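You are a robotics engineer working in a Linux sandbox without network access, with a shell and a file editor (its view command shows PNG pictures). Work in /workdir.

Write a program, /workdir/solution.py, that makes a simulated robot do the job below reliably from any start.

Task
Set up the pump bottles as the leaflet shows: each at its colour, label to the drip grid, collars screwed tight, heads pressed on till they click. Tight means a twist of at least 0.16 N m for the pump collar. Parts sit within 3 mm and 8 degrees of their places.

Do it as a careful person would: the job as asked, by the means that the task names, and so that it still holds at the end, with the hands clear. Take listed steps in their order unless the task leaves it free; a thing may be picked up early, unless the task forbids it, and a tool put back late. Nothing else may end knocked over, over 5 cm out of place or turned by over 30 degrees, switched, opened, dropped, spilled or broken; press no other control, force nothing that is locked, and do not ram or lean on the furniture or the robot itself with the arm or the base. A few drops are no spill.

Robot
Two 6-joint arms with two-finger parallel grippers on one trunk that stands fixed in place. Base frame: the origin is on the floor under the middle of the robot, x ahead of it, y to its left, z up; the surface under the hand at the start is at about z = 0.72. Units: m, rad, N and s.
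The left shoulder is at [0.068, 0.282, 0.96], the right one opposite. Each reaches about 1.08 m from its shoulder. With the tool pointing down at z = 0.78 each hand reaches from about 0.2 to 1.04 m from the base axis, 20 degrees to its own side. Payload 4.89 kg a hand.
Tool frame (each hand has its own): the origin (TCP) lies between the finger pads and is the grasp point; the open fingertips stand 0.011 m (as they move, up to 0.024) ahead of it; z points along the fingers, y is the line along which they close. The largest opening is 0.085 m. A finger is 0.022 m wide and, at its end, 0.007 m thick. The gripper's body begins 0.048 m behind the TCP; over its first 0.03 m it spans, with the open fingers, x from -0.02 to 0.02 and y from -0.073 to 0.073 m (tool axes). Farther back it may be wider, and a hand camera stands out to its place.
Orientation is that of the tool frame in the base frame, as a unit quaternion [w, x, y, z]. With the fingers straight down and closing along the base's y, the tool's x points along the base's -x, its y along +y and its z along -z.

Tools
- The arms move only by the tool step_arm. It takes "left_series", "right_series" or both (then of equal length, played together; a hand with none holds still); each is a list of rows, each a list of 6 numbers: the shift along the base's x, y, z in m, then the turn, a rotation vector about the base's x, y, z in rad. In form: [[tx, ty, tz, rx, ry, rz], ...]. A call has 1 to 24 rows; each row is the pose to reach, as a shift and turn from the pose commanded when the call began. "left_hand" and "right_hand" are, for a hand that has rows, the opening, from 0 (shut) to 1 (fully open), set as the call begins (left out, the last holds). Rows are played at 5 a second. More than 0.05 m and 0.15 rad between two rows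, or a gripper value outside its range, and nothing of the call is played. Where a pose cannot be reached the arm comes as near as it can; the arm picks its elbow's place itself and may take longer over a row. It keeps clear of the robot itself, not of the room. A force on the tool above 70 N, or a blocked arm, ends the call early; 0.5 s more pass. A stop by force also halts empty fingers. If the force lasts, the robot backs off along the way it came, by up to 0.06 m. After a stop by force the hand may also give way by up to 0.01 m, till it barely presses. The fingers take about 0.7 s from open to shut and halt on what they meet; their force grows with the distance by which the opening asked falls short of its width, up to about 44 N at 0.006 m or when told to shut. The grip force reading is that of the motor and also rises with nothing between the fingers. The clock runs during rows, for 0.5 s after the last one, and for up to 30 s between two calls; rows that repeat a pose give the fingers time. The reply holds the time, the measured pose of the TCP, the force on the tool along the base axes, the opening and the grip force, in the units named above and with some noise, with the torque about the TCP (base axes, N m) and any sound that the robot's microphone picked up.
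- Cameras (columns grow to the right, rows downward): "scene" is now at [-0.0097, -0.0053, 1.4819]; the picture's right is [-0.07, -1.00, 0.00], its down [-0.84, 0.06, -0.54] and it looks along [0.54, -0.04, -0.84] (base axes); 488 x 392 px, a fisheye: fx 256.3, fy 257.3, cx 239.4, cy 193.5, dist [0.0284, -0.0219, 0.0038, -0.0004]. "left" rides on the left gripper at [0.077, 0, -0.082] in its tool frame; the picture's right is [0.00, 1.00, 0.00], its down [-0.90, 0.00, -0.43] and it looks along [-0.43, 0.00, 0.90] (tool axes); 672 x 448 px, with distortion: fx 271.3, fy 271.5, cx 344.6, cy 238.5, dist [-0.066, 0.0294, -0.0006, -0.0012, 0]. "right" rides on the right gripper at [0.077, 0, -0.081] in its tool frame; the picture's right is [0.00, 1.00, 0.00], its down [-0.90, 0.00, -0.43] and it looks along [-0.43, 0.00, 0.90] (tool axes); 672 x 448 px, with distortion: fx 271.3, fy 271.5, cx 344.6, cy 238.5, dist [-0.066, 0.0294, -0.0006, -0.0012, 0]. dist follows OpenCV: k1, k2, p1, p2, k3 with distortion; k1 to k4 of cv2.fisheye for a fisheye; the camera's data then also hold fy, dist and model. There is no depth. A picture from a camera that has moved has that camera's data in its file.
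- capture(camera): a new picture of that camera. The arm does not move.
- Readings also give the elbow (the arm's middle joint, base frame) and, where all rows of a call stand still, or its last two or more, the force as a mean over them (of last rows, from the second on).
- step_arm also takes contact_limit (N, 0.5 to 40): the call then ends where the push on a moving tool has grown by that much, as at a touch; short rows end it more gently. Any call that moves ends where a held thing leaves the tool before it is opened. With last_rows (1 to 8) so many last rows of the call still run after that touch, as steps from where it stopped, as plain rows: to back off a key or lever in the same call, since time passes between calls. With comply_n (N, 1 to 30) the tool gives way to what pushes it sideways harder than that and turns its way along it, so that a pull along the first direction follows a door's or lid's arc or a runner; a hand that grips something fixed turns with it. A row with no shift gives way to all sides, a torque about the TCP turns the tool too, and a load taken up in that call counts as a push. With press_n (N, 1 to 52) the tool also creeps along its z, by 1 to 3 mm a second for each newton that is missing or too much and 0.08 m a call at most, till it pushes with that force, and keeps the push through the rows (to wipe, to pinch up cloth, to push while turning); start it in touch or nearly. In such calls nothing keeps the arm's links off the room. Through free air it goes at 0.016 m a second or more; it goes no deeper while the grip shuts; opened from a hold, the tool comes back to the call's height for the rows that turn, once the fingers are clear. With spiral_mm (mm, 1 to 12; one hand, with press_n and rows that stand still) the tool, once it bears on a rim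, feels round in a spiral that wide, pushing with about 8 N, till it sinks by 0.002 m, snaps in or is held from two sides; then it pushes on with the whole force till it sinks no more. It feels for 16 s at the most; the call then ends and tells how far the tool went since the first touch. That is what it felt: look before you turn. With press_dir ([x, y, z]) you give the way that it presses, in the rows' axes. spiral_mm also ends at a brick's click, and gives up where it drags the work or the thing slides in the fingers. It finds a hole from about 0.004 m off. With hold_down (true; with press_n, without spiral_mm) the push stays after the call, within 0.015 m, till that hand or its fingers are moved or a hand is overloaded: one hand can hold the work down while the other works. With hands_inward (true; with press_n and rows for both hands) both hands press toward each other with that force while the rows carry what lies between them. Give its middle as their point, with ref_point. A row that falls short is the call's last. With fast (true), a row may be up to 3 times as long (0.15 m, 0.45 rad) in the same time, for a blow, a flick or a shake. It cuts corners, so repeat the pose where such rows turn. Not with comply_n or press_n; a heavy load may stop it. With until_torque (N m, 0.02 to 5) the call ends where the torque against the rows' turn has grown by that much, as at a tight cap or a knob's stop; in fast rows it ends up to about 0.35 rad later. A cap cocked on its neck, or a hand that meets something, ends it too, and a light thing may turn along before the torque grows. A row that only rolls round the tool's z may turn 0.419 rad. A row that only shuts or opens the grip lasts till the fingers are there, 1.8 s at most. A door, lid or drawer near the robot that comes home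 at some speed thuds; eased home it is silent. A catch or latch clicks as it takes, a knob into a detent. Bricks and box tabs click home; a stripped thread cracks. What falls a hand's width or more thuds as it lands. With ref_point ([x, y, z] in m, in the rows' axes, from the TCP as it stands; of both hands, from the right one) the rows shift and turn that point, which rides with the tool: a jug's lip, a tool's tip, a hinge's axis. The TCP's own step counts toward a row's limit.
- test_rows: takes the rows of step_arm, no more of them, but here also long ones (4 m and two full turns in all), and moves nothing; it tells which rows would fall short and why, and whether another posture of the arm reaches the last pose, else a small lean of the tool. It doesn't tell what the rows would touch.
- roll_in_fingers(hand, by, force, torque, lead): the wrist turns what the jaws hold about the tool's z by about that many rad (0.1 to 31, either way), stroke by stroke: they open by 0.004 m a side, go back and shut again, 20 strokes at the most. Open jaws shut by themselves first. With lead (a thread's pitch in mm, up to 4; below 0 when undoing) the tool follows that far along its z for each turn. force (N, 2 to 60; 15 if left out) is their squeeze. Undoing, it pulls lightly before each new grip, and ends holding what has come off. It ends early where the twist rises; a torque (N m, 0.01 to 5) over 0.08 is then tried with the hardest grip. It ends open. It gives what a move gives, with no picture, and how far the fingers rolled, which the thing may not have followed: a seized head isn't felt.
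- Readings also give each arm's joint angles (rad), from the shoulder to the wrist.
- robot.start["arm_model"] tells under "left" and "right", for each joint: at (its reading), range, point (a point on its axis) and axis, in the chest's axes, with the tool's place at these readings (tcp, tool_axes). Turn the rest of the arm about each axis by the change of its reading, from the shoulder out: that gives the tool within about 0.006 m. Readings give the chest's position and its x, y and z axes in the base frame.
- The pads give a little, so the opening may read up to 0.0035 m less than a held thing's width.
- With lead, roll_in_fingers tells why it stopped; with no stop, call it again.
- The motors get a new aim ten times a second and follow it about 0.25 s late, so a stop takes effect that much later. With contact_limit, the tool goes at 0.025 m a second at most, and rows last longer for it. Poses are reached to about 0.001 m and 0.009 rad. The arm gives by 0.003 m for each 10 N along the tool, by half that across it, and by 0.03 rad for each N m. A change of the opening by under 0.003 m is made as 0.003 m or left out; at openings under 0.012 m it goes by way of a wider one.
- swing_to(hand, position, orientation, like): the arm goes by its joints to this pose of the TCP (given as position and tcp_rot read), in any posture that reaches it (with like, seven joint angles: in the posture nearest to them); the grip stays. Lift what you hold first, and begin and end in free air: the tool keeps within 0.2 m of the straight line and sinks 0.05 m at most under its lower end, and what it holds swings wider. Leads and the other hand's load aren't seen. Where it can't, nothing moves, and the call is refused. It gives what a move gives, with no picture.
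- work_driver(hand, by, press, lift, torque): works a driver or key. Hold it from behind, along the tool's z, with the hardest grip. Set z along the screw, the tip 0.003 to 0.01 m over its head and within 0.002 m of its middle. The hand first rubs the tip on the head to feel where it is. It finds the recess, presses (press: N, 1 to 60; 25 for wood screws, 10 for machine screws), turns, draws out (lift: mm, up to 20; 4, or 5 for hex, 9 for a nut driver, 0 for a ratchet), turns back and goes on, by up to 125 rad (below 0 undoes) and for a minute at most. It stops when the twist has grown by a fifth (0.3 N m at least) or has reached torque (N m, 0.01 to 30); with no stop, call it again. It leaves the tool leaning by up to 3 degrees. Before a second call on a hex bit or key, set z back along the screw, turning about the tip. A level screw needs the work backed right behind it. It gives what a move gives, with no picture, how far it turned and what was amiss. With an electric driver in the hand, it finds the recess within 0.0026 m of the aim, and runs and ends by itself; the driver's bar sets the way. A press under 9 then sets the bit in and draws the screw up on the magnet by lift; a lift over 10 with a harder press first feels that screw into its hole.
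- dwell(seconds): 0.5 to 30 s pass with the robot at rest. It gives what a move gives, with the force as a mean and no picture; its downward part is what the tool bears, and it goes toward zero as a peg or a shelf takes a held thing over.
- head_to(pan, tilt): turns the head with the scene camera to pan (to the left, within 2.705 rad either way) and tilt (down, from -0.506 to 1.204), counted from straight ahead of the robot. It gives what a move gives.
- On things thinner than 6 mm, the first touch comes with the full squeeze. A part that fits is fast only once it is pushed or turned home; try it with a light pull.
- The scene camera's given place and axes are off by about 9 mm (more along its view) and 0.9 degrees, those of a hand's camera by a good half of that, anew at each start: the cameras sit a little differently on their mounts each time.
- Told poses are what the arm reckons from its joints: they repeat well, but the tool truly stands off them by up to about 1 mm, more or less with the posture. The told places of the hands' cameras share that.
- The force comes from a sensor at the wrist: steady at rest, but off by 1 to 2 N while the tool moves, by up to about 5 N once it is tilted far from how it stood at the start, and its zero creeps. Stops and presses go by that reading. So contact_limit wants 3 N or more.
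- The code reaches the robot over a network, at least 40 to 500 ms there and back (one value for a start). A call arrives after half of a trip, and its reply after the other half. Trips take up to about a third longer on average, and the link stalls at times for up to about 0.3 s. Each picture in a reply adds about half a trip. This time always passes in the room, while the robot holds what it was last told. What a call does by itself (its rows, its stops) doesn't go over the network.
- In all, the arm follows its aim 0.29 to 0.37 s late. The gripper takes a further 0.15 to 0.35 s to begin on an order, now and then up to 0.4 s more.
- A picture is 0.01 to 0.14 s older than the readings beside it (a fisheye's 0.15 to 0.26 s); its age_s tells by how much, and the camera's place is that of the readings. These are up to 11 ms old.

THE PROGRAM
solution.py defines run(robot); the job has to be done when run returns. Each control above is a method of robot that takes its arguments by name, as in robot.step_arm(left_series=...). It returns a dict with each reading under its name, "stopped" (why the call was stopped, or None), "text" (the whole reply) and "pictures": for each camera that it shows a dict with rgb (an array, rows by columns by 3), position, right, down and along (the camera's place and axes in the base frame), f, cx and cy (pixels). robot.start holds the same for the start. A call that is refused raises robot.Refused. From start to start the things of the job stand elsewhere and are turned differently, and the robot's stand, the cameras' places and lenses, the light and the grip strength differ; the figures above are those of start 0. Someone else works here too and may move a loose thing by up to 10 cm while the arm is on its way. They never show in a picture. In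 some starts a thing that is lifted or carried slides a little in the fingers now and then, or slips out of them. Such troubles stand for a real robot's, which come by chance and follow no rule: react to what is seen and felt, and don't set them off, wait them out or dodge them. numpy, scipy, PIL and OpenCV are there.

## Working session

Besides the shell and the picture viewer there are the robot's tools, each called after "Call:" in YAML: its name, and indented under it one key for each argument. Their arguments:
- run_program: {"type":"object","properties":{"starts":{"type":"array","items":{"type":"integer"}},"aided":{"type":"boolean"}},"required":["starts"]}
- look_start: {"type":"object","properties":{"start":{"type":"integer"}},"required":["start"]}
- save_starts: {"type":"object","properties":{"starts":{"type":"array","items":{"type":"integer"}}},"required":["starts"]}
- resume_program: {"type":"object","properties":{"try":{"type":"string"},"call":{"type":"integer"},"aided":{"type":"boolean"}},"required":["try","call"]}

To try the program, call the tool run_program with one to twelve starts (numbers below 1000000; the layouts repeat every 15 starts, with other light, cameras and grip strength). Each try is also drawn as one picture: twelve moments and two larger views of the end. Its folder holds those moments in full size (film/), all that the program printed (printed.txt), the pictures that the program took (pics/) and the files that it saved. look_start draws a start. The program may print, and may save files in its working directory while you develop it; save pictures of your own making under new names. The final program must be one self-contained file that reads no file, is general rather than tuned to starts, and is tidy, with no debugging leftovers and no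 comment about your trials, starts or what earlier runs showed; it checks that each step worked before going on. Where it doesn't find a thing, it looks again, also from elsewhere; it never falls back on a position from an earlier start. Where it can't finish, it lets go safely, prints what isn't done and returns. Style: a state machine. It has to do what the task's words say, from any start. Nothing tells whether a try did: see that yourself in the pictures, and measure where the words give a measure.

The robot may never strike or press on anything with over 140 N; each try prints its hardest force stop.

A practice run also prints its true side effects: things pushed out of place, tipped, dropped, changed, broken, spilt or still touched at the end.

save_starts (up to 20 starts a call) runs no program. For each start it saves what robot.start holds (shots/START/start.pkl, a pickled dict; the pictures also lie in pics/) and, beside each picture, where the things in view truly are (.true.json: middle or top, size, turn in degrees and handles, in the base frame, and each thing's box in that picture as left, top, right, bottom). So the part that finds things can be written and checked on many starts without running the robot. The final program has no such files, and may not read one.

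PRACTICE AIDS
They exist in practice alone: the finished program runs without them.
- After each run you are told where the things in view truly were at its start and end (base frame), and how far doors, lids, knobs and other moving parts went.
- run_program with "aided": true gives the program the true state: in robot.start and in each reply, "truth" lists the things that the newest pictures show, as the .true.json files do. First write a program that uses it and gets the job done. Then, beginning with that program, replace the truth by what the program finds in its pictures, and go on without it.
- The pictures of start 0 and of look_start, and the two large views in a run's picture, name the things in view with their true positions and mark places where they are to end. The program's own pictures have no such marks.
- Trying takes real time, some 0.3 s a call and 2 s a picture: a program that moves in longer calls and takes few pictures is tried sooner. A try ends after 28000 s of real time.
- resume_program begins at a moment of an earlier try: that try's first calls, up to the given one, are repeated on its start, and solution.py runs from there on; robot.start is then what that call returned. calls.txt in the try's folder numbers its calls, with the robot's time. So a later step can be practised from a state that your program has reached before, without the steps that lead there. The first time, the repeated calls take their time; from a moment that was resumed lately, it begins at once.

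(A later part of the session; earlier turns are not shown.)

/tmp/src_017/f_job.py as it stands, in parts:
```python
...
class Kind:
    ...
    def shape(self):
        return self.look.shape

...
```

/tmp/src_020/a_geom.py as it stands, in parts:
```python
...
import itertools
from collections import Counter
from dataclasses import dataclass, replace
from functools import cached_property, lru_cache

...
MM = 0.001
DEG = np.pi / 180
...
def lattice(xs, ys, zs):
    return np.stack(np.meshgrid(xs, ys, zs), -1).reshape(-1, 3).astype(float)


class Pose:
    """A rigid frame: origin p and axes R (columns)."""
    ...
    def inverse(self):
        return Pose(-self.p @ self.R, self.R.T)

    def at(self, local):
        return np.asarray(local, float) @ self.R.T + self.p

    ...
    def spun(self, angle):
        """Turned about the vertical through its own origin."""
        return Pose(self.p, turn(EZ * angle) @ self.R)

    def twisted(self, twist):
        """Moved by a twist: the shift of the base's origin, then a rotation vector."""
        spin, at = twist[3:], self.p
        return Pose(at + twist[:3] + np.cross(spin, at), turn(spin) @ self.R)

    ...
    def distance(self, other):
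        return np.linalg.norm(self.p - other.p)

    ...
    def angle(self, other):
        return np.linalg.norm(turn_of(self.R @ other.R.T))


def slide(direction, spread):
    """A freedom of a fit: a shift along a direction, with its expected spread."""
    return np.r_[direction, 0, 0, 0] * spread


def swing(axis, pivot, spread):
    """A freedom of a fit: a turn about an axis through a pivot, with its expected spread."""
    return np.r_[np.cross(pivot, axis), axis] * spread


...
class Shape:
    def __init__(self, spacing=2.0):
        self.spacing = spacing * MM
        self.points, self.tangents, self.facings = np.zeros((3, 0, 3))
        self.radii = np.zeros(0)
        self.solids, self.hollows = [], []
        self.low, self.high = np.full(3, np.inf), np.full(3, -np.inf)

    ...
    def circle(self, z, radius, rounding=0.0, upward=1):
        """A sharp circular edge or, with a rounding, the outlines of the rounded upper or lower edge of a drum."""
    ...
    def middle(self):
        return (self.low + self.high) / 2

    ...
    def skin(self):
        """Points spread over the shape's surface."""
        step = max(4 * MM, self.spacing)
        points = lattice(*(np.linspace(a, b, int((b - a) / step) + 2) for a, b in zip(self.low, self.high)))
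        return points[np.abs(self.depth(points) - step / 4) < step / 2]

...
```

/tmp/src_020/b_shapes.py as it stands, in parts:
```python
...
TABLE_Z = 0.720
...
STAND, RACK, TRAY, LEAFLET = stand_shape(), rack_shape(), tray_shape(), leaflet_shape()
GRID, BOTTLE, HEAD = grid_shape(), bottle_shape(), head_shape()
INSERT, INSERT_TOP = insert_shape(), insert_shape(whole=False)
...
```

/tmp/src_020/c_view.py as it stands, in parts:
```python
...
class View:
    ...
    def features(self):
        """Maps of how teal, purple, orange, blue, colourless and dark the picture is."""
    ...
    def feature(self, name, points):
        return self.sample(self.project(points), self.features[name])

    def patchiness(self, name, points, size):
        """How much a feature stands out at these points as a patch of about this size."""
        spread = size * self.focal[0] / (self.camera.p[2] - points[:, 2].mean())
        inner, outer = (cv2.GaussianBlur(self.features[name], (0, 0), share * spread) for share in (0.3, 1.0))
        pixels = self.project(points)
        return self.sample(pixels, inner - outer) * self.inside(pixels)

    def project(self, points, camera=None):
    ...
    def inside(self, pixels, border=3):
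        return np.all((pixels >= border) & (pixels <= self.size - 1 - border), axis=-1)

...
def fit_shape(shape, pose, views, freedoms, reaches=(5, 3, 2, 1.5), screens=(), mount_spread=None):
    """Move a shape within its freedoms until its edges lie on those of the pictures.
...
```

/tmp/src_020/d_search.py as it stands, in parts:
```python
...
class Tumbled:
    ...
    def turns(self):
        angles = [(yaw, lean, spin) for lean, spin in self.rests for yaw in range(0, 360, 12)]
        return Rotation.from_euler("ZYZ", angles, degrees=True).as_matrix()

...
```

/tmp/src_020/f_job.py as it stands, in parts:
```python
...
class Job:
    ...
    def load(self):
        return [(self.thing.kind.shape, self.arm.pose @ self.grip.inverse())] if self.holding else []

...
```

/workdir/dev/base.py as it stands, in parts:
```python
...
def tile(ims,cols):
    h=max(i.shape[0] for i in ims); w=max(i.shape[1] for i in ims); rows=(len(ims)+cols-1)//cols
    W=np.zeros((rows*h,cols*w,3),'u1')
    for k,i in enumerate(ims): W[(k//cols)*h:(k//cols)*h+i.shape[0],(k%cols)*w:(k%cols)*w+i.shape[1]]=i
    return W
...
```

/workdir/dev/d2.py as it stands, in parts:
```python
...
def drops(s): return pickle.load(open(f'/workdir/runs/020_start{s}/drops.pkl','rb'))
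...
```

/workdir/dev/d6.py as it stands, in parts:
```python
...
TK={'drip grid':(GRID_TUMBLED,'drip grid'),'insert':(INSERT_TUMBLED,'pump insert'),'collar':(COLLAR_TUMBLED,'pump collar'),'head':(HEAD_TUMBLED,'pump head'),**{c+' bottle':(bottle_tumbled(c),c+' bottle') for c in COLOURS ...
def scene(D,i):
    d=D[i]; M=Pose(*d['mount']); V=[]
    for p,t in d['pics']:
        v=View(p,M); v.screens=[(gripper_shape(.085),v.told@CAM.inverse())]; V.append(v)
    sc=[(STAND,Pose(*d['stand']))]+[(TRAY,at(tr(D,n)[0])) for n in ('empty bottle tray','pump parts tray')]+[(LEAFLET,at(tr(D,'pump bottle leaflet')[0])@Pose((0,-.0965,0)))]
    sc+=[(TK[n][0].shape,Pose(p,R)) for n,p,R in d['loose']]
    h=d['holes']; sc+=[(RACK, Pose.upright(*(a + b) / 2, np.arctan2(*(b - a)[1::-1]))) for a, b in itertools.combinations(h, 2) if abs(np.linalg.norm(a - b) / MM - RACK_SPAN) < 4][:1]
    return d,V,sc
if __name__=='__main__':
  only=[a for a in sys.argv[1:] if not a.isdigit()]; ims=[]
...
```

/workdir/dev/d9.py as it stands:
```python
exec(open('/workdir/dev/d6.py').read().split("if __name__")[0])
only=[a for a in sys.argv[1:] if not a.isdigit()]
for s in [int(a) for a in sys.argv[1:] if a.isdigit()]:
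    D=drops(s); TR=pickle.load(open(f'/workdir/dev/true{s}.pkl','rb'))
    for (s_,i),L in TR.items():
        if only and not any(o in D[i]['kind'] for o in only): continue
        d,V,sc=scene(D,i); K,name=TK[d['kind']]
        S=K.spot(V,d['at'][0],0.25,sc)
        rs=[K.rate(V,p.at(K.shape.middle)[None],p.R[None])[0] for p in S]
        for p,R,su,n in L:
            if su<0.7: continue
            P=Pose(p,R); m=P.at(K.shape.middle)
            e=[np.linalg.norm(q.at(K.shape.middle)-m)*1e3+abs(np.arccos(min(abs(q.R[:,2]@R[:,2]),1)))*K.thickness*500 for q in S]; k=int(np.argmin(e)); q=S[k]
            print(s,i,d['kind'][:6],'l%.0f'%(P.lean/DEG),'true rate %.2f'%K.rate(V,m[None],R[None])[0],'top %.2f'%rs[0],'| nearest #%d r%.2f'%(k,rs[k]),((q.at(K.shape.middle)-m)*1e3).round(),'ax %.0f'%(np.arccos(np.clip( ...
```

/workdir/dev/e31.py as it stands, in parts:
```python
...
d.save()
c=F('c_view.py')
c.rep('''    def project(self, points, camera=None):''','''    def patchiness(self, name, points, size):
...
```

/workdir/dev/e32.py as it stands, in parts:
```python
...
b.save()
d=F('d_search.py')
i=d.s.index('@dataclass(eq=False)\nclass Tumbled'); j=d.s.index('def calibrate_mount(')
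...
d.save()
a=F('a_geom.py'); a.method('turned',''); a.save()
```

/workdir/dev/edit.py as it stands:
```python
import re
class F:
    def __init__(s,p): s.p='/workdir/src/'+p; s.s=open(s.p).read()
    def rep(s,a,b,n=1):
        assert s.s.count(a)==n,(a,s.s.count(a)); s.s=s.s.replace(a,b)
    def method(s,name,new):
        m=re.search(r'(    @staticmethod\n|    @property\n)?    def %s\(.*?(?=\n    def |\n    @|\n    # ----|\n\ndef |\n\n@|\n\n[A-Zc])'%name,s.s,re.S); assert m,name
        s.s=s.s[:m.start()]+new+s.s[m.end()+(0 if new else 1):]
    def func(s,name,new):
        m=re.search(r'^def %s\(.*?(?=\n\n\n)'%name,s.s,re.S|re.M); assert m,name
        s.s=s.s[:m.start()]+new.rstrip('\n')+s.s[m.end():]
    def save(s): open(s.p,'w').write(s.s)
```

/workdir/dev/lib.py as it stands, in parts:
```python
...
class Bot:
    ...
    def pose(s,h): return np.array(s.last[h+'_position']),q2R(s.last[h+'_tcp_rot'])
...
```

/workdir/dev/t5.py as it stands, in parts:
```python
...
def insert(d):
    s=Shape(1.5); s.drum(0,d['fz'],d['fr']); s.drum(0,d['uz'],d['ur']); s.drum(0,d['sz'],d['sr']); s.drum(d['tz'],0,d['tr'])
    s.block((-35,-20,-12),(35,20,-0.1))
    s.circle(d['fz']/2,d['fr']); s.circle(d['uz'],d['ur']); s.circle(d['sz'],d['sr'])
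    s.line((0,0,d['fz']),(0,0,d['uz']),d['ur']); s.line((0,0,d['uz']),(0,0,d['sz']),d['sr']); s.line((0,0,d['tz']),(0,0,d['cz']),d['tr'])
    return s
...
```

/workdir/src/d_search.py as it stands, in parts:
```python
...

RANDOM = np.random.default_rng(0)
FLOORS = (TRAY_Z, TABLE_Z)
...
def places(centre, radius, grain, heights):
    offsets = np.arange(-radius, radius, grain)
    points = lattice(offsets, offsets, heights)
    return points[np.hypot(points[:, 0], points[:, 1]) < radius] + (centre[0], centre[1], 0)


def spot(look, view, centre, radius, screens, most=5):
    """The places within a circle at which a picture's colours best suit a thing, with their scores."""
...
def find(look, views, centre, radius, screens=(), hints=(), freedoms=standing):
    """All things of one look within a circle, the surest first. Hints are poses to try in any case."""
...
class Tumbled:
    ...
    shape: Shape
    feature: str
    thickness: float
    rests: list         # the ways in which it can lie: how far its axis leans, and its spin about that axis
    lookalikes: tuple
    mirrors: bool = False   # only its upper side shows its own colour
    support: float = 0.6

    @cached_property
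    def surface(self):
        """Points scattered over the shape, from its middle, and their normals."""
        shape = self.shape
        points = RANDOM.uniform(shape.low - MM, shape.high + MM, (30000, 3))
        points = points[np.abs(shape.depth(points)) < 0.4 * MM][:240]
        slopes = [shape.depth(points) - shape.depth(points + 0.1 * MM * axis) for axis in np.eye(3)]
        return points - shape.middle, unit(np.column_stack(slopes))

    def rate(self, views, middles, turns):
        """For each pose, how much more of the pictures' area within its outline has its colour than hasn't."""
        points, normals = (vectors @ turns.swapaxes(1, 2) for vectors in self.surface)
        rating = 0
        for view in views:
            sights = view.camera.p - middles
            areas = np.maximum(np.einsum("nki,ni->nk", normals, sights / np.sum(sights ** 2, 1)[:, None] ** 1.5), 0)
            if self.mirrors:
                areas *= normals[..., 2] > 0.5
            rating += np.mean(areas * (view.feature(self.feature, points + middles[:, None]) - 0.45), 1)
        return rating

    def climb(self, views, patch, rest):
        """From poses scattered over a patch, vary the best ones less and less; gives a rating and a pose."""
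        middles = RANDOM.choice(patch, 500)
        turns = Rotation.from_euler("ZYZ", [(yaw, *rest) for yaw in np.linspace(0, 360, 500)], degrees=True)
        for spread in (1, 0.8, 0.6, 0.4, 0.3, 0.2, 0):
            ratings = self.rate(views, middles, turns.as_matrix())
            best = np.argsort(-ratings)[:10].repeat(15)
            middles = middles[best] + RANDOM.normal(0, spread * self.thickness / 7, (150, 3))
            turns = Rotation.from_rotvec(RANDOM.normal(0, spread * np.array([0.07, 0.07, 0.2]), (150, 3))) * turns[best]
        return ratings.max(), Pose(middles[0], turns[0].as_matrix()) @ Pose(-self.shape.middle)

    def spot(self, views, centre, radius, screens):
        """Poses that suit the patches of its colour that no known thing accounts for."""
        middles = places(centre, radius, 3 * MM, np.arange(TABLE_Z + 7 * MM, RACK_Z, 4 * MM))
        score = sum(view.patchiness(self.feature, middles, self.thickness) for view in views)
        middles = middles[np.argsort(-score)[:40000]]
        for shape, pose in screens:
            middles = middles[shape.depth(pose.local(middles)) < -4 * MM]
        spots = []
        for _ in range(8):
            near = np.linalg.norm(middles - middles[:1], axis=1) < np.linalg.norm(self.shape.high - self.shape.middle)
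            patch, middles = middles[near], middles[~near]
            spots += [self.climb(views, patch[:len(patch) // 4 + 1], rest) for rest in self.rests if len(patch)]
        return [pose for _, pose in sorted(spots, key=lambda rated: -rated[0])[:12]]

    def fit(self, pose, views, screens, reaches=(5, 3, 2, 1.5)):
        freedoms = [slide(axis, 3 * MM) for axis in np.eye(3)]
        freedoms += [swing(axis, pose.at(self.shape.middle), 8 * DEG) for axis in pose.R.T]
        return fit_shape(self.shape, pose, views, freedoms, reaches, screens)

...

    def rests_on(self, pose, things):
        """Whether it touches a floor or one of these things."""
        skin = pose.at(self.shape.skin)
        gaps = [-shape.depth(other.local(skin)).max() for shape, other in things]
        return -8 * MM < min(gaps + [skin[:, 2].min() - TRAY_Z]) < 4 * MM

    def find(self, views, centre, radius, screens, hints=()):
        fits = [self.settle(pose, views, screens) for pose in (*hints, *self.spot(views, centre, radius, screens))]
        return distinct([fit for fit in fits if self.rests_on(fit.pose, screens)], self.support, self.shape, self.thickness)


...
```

View /tmp/m.png

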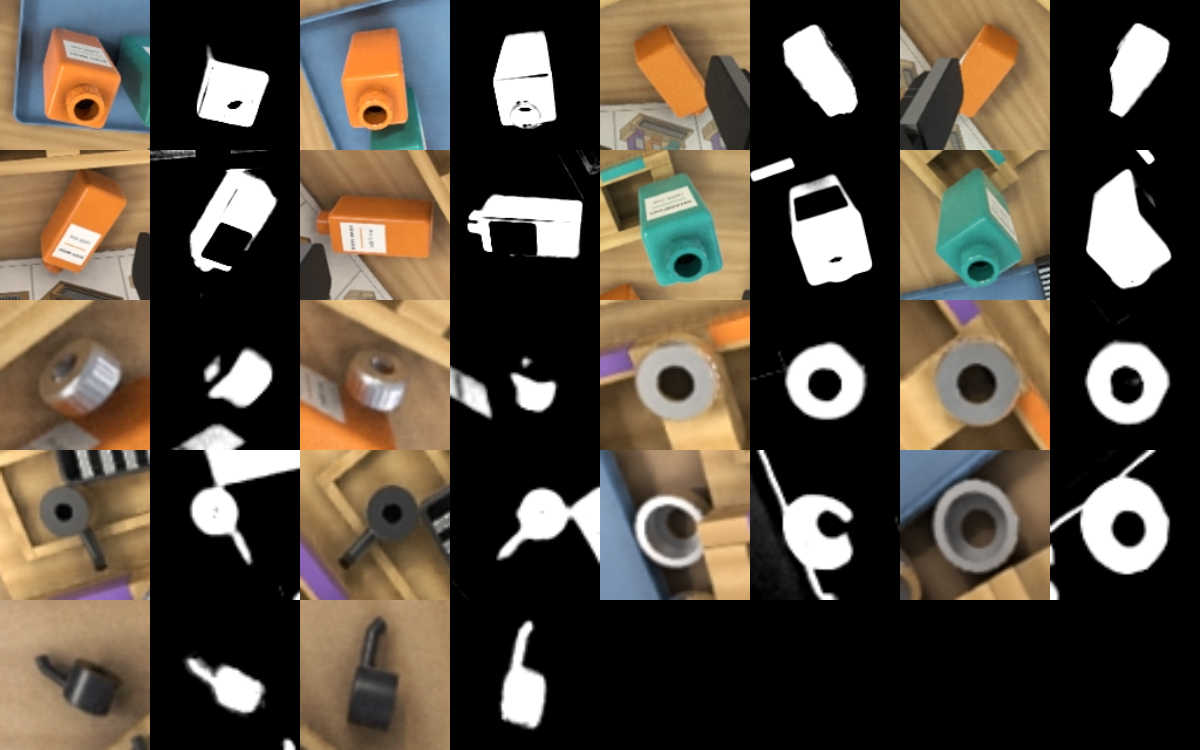

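```bash
cd /workdir && cat > dev/d10.py <<'E'
exec(open('/workdir/dev/d6.py').read().split("if __name__")[0])
only=[a for a in sys.argv[1:] if not a.isdigit() and a!='v']; tot=Counter(); ok=Counter(); t0=time.time()
for s in [int(a) for a in sys.argv[1:] if a.isdigit()]:
    D=drops(s); TR=pickle.load(open(f'/workdir/dev/true{s}.pkl','rb')); known=[]
    for (s_,i),L in TR.items():
        d,V,sc=scene(D,i); K,name=TK[d['kind']]
        for p,R,su,n in L:
            P=Pose(p,R); known=[(a,b) for a,b in known if not(a is K.shape and np.linalg.norm(b.at(a.middle)-P.at(a.middle))<.012)]+[(K.shape,P)]
        if only and not any(o in D[i]['kind'] for o in only): continue
        for p,R,su,n in L:
            if su<0.75 or n<120: continue
            P=Pose(p,R); m=P.at(K.shape.middle)
            if np.linalg.norm(m[:2]-d['at'][0][:2])>0.2 or (K.shape is INSERT and P.lean<0.2): continue
            others=[(a,b) for a,b in known if b.distance(P)>1e-6]
            F=K.find(V,d['at'][0],0.22,sc+others)
            e=[(np.linalg.norm(f.pose.at(K.shape.middle)-m)*1e3,np.arccos(np.clip(f.pose.R[:,2]@R[:,2],-1,1))/DEG,f.pose.angle(P)/DEG) for f in F]
            good=bool(F) and e[0][0]<4 and e[0][1]<12 and (K.shape not in (BOTTLE,HEAD) or e[0][2]<15); k=d['kind'].split()[-1]; tot[k]+=1; ok[k]+=good
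            if not good or 'v' in sys.argv: print(s,i,d['kind'],'l%.0f s%.2f'%(P.lean/DEG,su),'OK' if good else 'MISS',' | '.join('s%.2f n%d %.0fmm %.0fdeg'%(f.support,f.count,a,b) for f,(a,b,c) in zip(F[:3],e)),flush=True)
print({k:'%d/%d'%(ok[k],tot[k]) for k in tot},'%.1fs each'%((time.time()-t0)/max(sum(tot.values()),1)))
E
cat > dev/b10.sh <<'E'
#!/bin/sh
cd /workdir; (python3 dev/d10.py 15 17 $@ > /tmp/o1.txt 2>&1 & python3 dev/d10.py 19 24 $@ > /tmp/o2.txt 2>&1; wait); cat /tmp/o1.txt /tmp/o2.txt
E
chmod +x dev/b10.sh
python3 - <<'E'
import sys; sys.path.insert(0,'dev')
from edit import F
f=F('d_search.py')
i=f.s.index("    @cached_property\n    def surface(self):"); j=f.s.index("    def climb(self")
f.s=f.s[:i]+'''    @cached_property
    def probes(self):
        """Points within the shape and just around it, from its middle."""
        points = RANDOM.uniform(self.shape.low - 6 * MM, self.shape.high + 6 * MM, (30000, 3))
        depth = self.shape.depth(points)
        return [points[where][:150] - self.shape.middle
                for where in (np.abs(depth - 1.5 * MM) < MM, np.abs(depth + 4 * MM) < 2 * MM)]

    def rate(self, views, middles, turns):
        """How well each pose lies on the thing's colour, or on white, and how little of that colour is left around it."""
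        inner, outer = (points @ turns.swapaxes(1, 2) + middles[:, None] for points in self.probes)
        if self.mirrors:
            inner = np.take_along_axis(inner, np.argsort(-inner[..., 2:], 1)[:, :30], 1)
        return sum(WIN * np.maximum(view.feature(self.feature, inner), 0.7 * view.feature("grey", inner)).mean(1)
                   - view.feature(self.feature, outer).mean(1) for view in views)

'''+f.s[j:]
f.rep("RANDOM = np","import os; WIN=float(os.environ.get('WIN',1.5))\nRANDOM = np")
f.save()
E
for w in 1 1.6; do echo WIN $w; WIN=$w dev/b10.sh; done
```

```text
WIN 1
15 0 drip grid l1 s0.93 MISS s0.91 n612 4mm 1deg
15 3 purple bottle l90 s0.93 MISS 
15 6 insert l98 s0.84 MISS 
15 7 collar l91 s0.83 MISS 
15 8 collar l92 s0.83 MISS s0.73 n240 320mm 87deg | s0.95 n87 415mm 92deg
15 9 collar l91 s0.88 MISS s0.78 n147 158mm 107deg
15 9 collar l177 s0.92 MISS s0.78 n105 170mm 88deg
15 11 head l92 s0.82 MISS s0.70 n191 17mm 3deg
15 12 head l91 s0.83 MISS s0.96 n143 48mm 104deg | s0.67 n86 73mm 52deg
15 12 head l87 s0.81 MISS s0.95 n146 169mm 121deg | s1.00 n27 189mm 33deg
17 1 orange bottle l90 s0.93 MISS 
{'grid': '1/2', 'bottle': '3/5', 'insert': '8/9', 'collar': '1/5', 'head': '3/6'} 3.6s each
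19 7 collar l4 s0.79 MISS 
19 8 collar l5 s0.81 MISS 
19 8 collar l1 s0.92 MISS 
19 9 collar l1 s0.99 MISS s0.96 n210 212mm 1deg
19 11 head l175 s0.83 MISS s0.72 n168 9mm 0deg | s0.64 n111 50mm 169deg
19 12 head l178 s0.88 MISS s0.60 n113 55mm 93deg
24 0 drip grid l1 s0.96 MISS s0.87 n606 5mm 0deg
24 1 orange bottle l90 s0.96 MISS 
24 2 teal bottle l90 s0.95 MISS 
24 7 collar l150 s0.87 MISS 
24 8 collar l139 s0.83 MISS 
24 9 collar l179 s0.95 MISS s0.70 n240 65mm 4deg
24 9 collar l139 s0.80 MISS 
24 11 head l89 s0.80 MISS s0.60 n162 3mm 81deg
24 12 head l91 s0.89 MISS s0.73 n151 185mm 93deg | s0.61 n172 12mm 86deg
{'grid': '1/2', 'bottle': '2/4', 'insert': '6/6', 'collar': '3/11', 'head': '3/7'} 3.4s each
WIN 1.6
15 0 drip grid l1 s0.93 MISS s0.90 n612 4mm 0deg
15 8 collar l92 s0.83 MISS s0.68 n240 320mm 85deg | s0.71 n14 414mm 97deg
15 9 collar l91 s0.88 MISS s0.72 n205 318mm 90deg | s0.62 n159 159mm 107deg
15 9 collar l177 s0.92 MISS s0.63 n201 167mm 83deg
15 10 head l88 s0.92 MISS 
15 11 head l89 s0.89 MISS 
15 12 head l91 s0.83 MISS s1.00 n64 48mm 104deg | s1.00 n15 85mm 119deg
15 12 head l87 s0.81 MISS s0.98 n130 169mm 122deg | s0.61 n88 181mm 92deg
17 0 drip grid l4 s0.91 MISS s0.84 n611 4mm 0deg
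17 2 teal bottle l0 s0.90 MISS 
{'grid': '0/2', 'bottle': '4/5', 'insert': '9/9', 'collar': '2/5', 'head': '2/6'} 3.9s each
19 7 collar l4 s0.79 MISS 
19 8 collar l5 s0.81 MISS 
19 8 collar l1 s0.92 MISS 
19 9 collar l1 s0.99 MISS s0.90 n106 212mm 3deg
19 11 head l175 s0.83 MISS s0.72 n166 9mm 2deg
19 12 head l178 s0.88 MISS s0.70 n93 49mm 88deg
24 2 teal bottle l90 s0.95 MISS 
24 7 collar l150 s0.87 MISS 
24 8 collar l139 s0.83 MISS 
24 9 collar l179 s0.95 MISS s0.71 n240 65mm 4deg
24 9 collar l139 s0.80 MISS s0.71 n240 59mm 44deg
24 11 head l89 s0.80 MISS 
24 12 head l91 s0.89 MISS s0.60 n164 12mm 87deg | s0.66 n125 184mm 77deg
{'grid': '2/2', 'bottle': '3/4', 'insert': '6/6', 'collar': '3/11', 'head': '3/7'} 3.4s each
```

```bash
cd /workdir && python3 - <<'E'
import sys; sys.path.insert(0,'dev')
from edit import F
f=F('d_search.py')
f.rep("""        score = sum(view.patchiness(self.feature, middles, self.thickness) for view in views)
""","""        score = np.sort([view.patchiness(self.feature, middles, self.thickness) for view in views], 0)[:-1].sum(0)
""")
f.save()
E
cat > dev/d11.py <<'E'
exec(open('/workdir/dev/d6.py').read().split("if __name__")[0])
ims=[]
for a in sys.argv[1:]:
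    s,i=map(int,a.split(':'))
    D=drops(s); TR=pickle.load(open(f'/workdir/dev/true{s}.pkl','rb')); known=[]
    for (s_,j),L in TR.items():
        if j<i: known+=[(TK[D[j]['kind']][0].shape,Pose(*l[:2])) for l in L if D[j]['kind']!=D[i]['kind']]
    d,V,sc=scene(D,i); K,name=TK[d['kind']]
    S=K.spot(V,d['at'][0],0.22,sc+known)
    for v in V:
        im=(0.6*v.rgb+100*v.features[K.feature][...,None]).astype('u1').copy()
        for k,p in enumerate(S):
            c=v.project(p.at(K.shape.middle)).astype(int); cv2.circle(im,tuple(map(int,c)),2,(255,0,0),-1); cv2.putText(im,str(k),tuple(map(int,c+4)),0,.35,(255,255,0))
        ims.append(im)
cv2.imwrite('/tmp/m.png',tile(ims,2)[...,::-1])
E
python3 dev/d11.py 19:8 24:8 15:12
```

```text
(no output)
```

View /tmp/m.png

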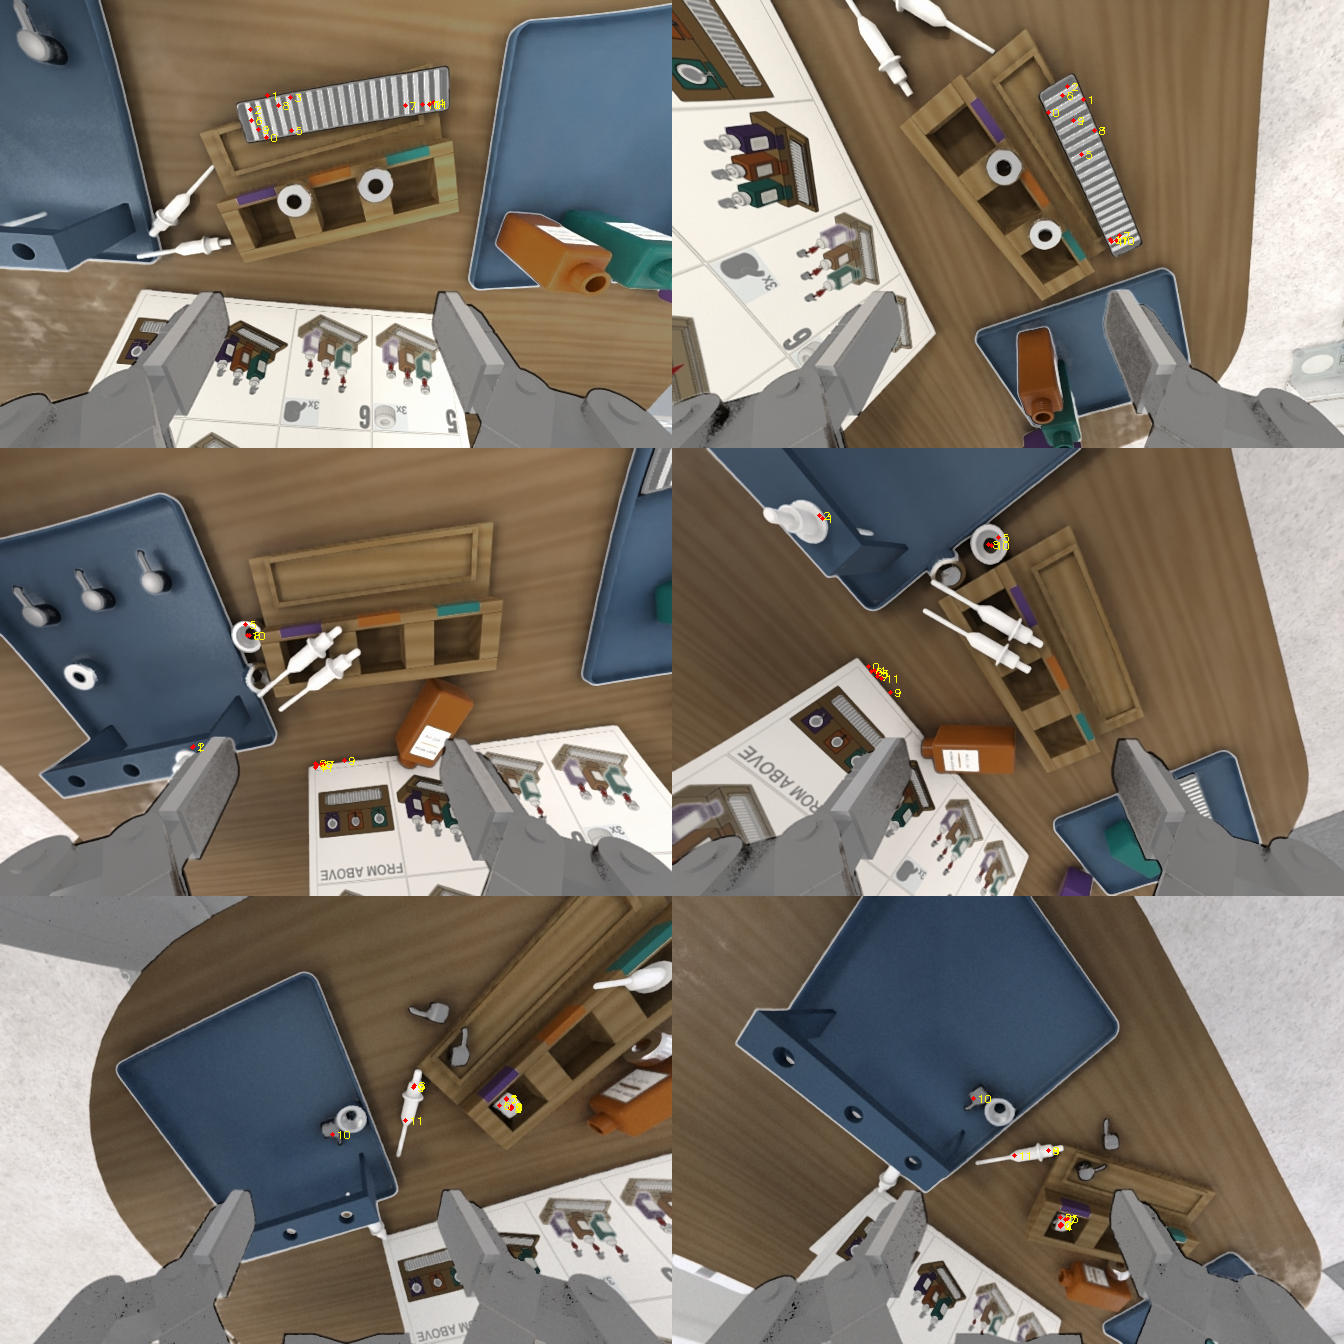

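```bash
cd /workdir && python3 - <<'E'
import sys; sys.path.insert(0,'dev')
from edit import F
f=F('c_view.py')
f.rep('''    def patchiness(self''','''    def without(self, things):
        """This view with no features where these things or its own screens show."""
        kept = np.ones(self.rgb.shape[:2], np.float32)
        for shape, pose in (*self.screens, *things):
            points = pose.at(shape.skin)
            points = points[self.inside(self.project(points), -20)]
            radii = self.focal[0] * shape.grain / np.linalg.norm(points - self.camera.p, axis=1)
            for pixel, radius in zip(np.rint(self.project(points)).astype(int).tolist(), radii):
                cv2.circle(kept, pixel, round(radius), 0, cv2.FILLED)
        view = copy(self)
        view.features = {name: kept * feature for name, feature in self.features.items()}
        return view

    def patchiness(self''')
f.save()
f=F('a_geom.py')
f.rep("from collections import Counter\n","from collections import Counter\nfrom copy import copy\n")
f.rep('''        self.spacing = spacing * MM
        self.points''','''        self.spacing = spacing * MM             # between the points of an edge
        self.grain = max(spacing, 4) * MM       # between the points of its skin
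        self.points''')
f.rep('''        step = max(4 * MM, self.spacing)
        points = lattice(*(np.linspace(a, b, int((b - a) / step) + 2) for a, b in zip(self.low, self.high)))
        return points[np.abs(self.depth(points) - step / 4) < step / 2]''','''        points = lattice(*(np.linspace(a, b, int((b - a) / self.grain) + 2) for a, b in zip(self.low, self.high)))
        return points[np.abs(self.depth(points) - self.grain / 4) < self.grain / 2]''')
f.save()
f=F('d_search.py')
f.rep('''        middles = places(centre, radius, 3 * MM, np.arange(TABLE_Z + 7''','''        views = [view.without([thing for thing in screens if thing[0] not in (STAND, TRAY, RACK)]) for view in views]
        middles = places(centre, radius, 3 * MM, np.arange(TABLE_Z + 7''')
f.save()
E
for w in 1.3 2; do echo WIN $w; WIN=$w dev/b10.sh; done
```

```text
WIN 1.3
15 0 drip grid l1 s0.93 MISS s0.90 n612 4mm 0deg
15 3 purple bottle l90 s0.93 MISS 
15 6 insert l115 s0.91 MISS 
15 6 insert l98 s0.84 MISS 
15 7 collar l91 s0.83 MISS 
15 8 collar l92 s0.83 MISS 
15 9 collar l91 s0.88 MISS 
15 12 head l91 s0.83 MISS s0.80 n107 6mm 91deg
17 0 drip grid l4 s0.91 MISS s0.84 n611 4mm 0deg
17 4 insert l115 s0.95 MISS 
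{'grid': '0/2', 'bottle': '4/5', 'insert': '6/9', 'collar': '2/5', 'head': '5/6'} 3.7s each
19 2 teal bottle l0 s0.83 MISS 
19 12 head l178 s0.88 MISS 
24 0 drip grid l1 s0.96 MISS s0.87 n606 5mm 0deg
24 8 collar l139 s0.83 MISS s0.60 n184 14mm 57deg
24 12 head l91 s0.89 MISS s0.64 n170 7mm 89deg
{'grid': '1/2', 'bottle': '3/4', 'insert': '6/6', 'collar': '10/11', 'head': '5/7'} 3.2s each
WIN 2
15 3 purple bottle l90 s0.93 MISS 
15 6 insert l98 s0.84 MISS 
15 7 collar l91 s0.83 MISS 
15 8 collar l92 s0.83 MISS 
15 9 collar l91 s0.88 MISS s0.60 n228 5mm 112deg
15 12 head l91 s0.83 MISS 
15 12 head l87 s0.81 MISS 
17 0 drip grid l4 s0.91 MISS s0.84 n611 4mm 0deg
17 2 teal bottle l0 s0.90 MISS 
{'grid': '1/2', 'bottle': '3/5', 'insert': '8/9', 'collar': '2/5', 'head': '4/6'} 3.2s each
19 2 teal bottle l0 s0.83 MISS 
19 12 head l178 s0.88 MISS 
24 8 collar l139 s0.83 MISS s0.61 n183 14mm 57deg
24 9 collar l139 s0.80 MISS 
{'grid': '2/2', 'bottle': '3/4', 'insert': '6/6', 'collar': '9/11', 'head': '6/7'} 2.9s each
```

```bash
cd /workdir && python3 - <<'E'
import sys; sys.path.insert(0,'dev')
from edit import F
f=F('d_search.py')
i=f.s.index("    def fit(self, pose, views, screens, reaches"); j=f.s.index("    def rests_on(")
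f.s=f.s[:i]+'''    def freedoms(self, pose):
        slides = [slide(axis, 3 * MM) for axis in np.eye(3)]
        return slides + [swing(axis, pose.at(self.shape.middle), 8 * DEG) for axis in pose.R.T]

    def fit(self, pose, views, screens, reaches=(5, 3, 2, 1.5)):
        return fit_shape(self.shape, pose, views, self.freedoms(pose), reaches, screens)

    def settle(self, fit, views, screens):
        """Try poses near a fit, and those that look like it, for as long as that brings a gain."""
        last = -np.inf
        while fit.evidence > last + 8:
            last = fit.evidence
            poses = [fit.pose.twisted(nudge) for nudge in RANDOM.normal(0, NUD, (8, 6)) @ self.freedoms(fit.pose)]
            poses += [fit.pose @ other for other in self.lookalikes]
            fit = max([fit] + [self.fit(pose, views, screens) for pose in poses], key=lambda other: other.evidence)
        return fit

'''+f.s[j:]
f.rep('''        fits = [self.settle(pose, views, screens) for pose in (*hints, *self.spot(views, centre, radius, screens))]
''','''        poses = (*hints, *self.spot(views, centre, radius, screens))
        fits = sorted((self.fit(pose, views, screens, (8, 5, 3, 2, 1.5)) for pose in poses), key=lambda fit: -fit.evidence)
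        fits = [self.settle(fit, views, screens) for fit in fits[:4]]
''')
f.rep("RANDOM = np","NUD=float(os.environ.get('NUD',1.3))\nRANDOM = np")
f.save()
E
for w in 1.6; do echo WIN $w; WIN=$w dev/b10.sh;  NUD=2 WIN=$w dev/b10.sh; done
```

```text
WIN 1.6
15 3 purple bottle l90 s0.93 MISS 
15 6 insert l98 s0.84 MISS 
15 7 collar l91 s0.83 MISS 
15 8 collar l92 s0.83 MISS 
15 9 collar l91 s0.88 MISS 
{'grid': '2/2', 'bottle': '4/5', 'insert': '8/9', 'collar': '2/5', 'head': '6/6'} 5.2s each
19 2 teal bottle l0 s0.83 MISS 
19 12 head l178 s0.88 MISS 
24 9 collar l139 s0.80 MISS s0.66 n167 16mm 63deg
24 11 head l89 s0.80 MISS s0.64 n175 4mm 76deg
{'grid': '2/2', 'bottle': '3/4', 'insert': '6/6', 'collar': '10/11', 'head': '5/7'} 4.9s each
15 3 purple bottle l90 s0.93 MISS 
15 6 insert l98 s0.84 MISS 
15 7 collar l91 s0.83 MISS 
15 8 collar l92 s0.83 MISS 
15 9 collar l91 s0.88 MISS s0.62 n227 3mm 112deg
{'grid': '2/2', 'bottle': '4/5', 'insert': '8/9', 'collar': '2/5', 'head': '6/6'} 5.2s each
19 2 teal bottle l0 s0.83 MISS 
19 12 head l178 s0.88 MISS s0.63 n175 69mm 99deg
24 9 collar l139 s0.80 MISS 
24 12 head l91 s0.89 MISS s0.73 n157 3mm 63deg
{'grid': '2/2', 'bottle': '3/4', 'insert': '6/6', 'collar': '10/11', 'head': '5/7'} 4.8s each
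```

```bash
cd /workdir && python3 - <<'E'
import sys; sys.path.insert(0,'dev')
from edit import F
f=F('c_view.py')
f.rep('''"""This view with no features where these things or its own screens show."""''','''"""This view with nothing counted as grey where these things or its own screens show."""''')
f.rep("{name: kept * feature for name, feature in self.features.items()}",'{**self.features, "grey": kept * self.features["grey"]}')
f.save()
E
WIN=1.6 python3 dev/d9.py 15 collar bottle | cut -c1-150; WIN=1.6 python3 dev/d9.py 19 bottle| cut -c1-150;  WIN=1.6 python3 dev/d11.py 15:7 19:2
```

```text
15 1 orange l90 true rate 1.86 top 1.99 | nearest #0 r1.99 [ 9. 11.  4.] ax 171 patchiness [0.58, 0.56]
15 2 teal b l90 true rate 1.73 top 1.99 | nearest #1 r1.98 [ 9.  4. -1.] ax 3 patchiness [0.56, 0.61]
15 3 purple l90 true rate 1.91 top 1.93 | nearest #0 r1.93 [-4. -2.  7.] ax 2 patchiness [0.56, 0.65]
15 7 collar l91 true rate 2.18 top 2.71 | nearest #3 r2.61 [-0.  6. -1.] ax 172 patchiness [0.36, 0.38]
15 8 collar l92 true rate 2.49 top 2.50 | nearest #10 r2.26 [-197. -143.   -7.] ax 112 patchiness [0.26, 0.16]
15 8 collar l178 true rate 2.30 top 2.50 | nearest #3 r2.40 [-0. -1.  2.] ax 163 patchiness [0.49, 0.45]
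15 9 collar l91 true rate 2.44 top 2.69 | nearest #4 r2.47 [-66.  33.  11.] ax 82 patchiness [0.37, 0.2]
15 9 collar l177 true rate 2.12 top 2.69 | nearest #8 r2.39 [52. 42.  8.] ax 20 patchiness [0.52, 0.33]
19 1 orange l0 true rate 1.58 top 1.90 | nearest #1 r1.89 [ 5.  2. -1.] ax 7 patchiness [0.51, 0.64]
19 2 teal b l0 true rate 1.53 top 2.24 | nearest #4 r1.81 [ 3.  1. 11.] ax 12 patchiness [0.57, 0.6]
19 3 purple l98 true rate 1.83 top 2.24 | nearest #5 r1.89 [-2. -1.  2.] ax 1 patchiness [0.67, 0.67]
```

View /tmp/m.png

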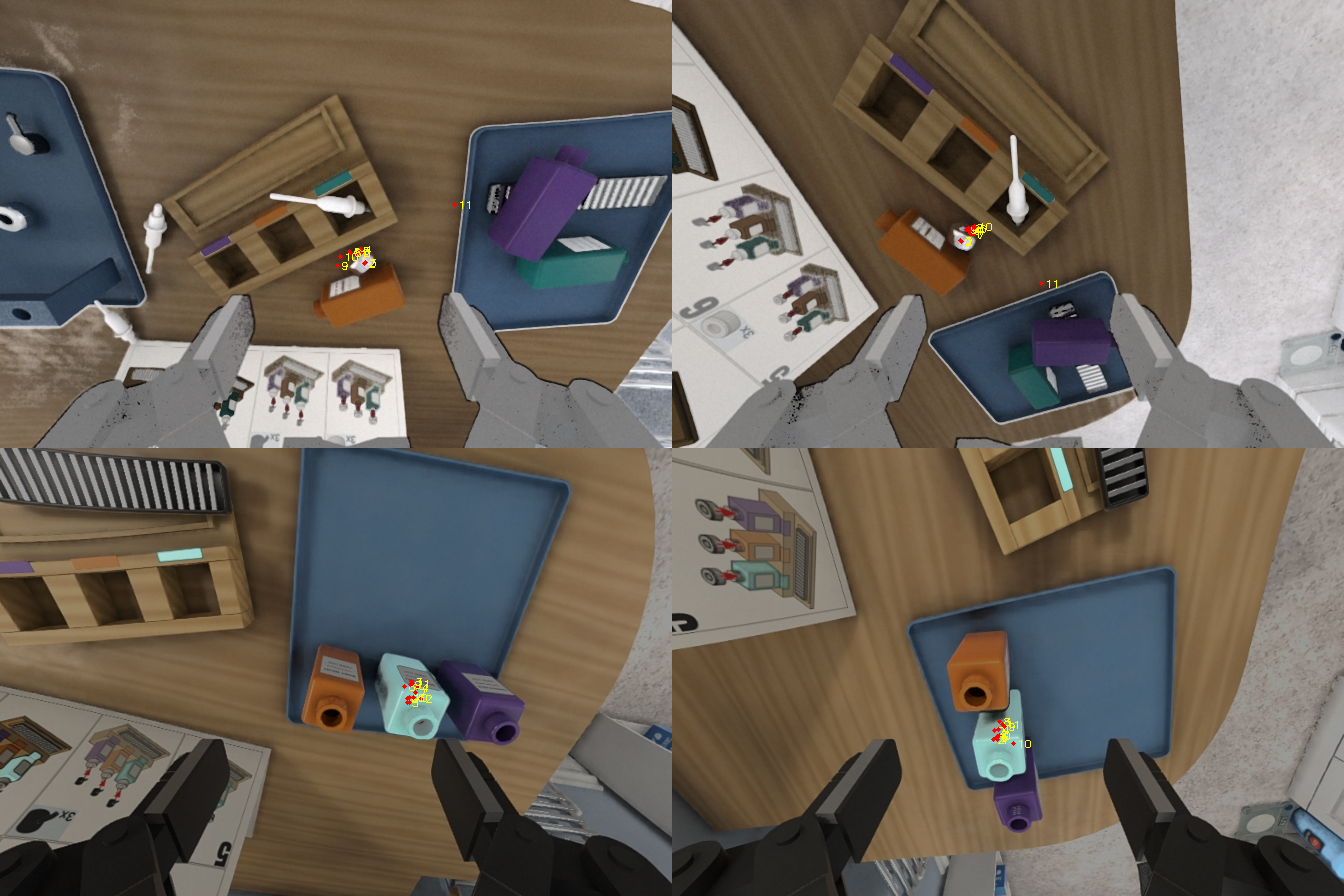

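```bash
cd /workdir && python3 - <<'E'
import sys; sys.path.insert(0,'dev')
from edit import F
f=F('d_search.py')
f.rep('''            poses += [fit.pose @ other for other in self.lookalikes]
''','''            poses += [fit.pose @ other for other in self.lookalikes]
            middle = Pose(self.shape.middle)
            poses += [(fit.pose @ middle).spun(angle * DEG) @ middle.inverse() for angle in range(30, 360, 30)]
''')
f.rep("NUD=float(os.environ.get('NUD',1.3))\n","")
f.rep("NUD,","1.5,")
f.rep("import os; WIN=float(os.environ.get('WIN',1.5))\n","")
f.rep("WIN *","1.6 *")
f.save()
E
dev/b10.sh
```

```text
15 6 insert l98 s0.84 MISS 
15 7 collar l91 s0.83 MISS s0.64 n227 5mm 90deg
15 8 collar l92 s0.83 MISS 
15 9 collar l91 s0.88 MISS s0.63 n228 3mm 114deg
{'grid': '2/2', 'bottle': '5/5', 'insert': '8/9', 'collar': '2/5', 'head': '6/6'} 9.8s each
19 12 head l177 s0.80 MISS s0.84 n179 2mm 163deg | s0.71 n184 21mm 173deg
19 12 head l178 s0.88 MISS 
24 8 collar l139 s0.83 MISS s0.62 n213 10mm 74deg
{'grid': '2/2', 'bottle': '4/4', 'insert': '6/6', 'collar': '10/11', 'head': '5/7'} 8.5s each
```

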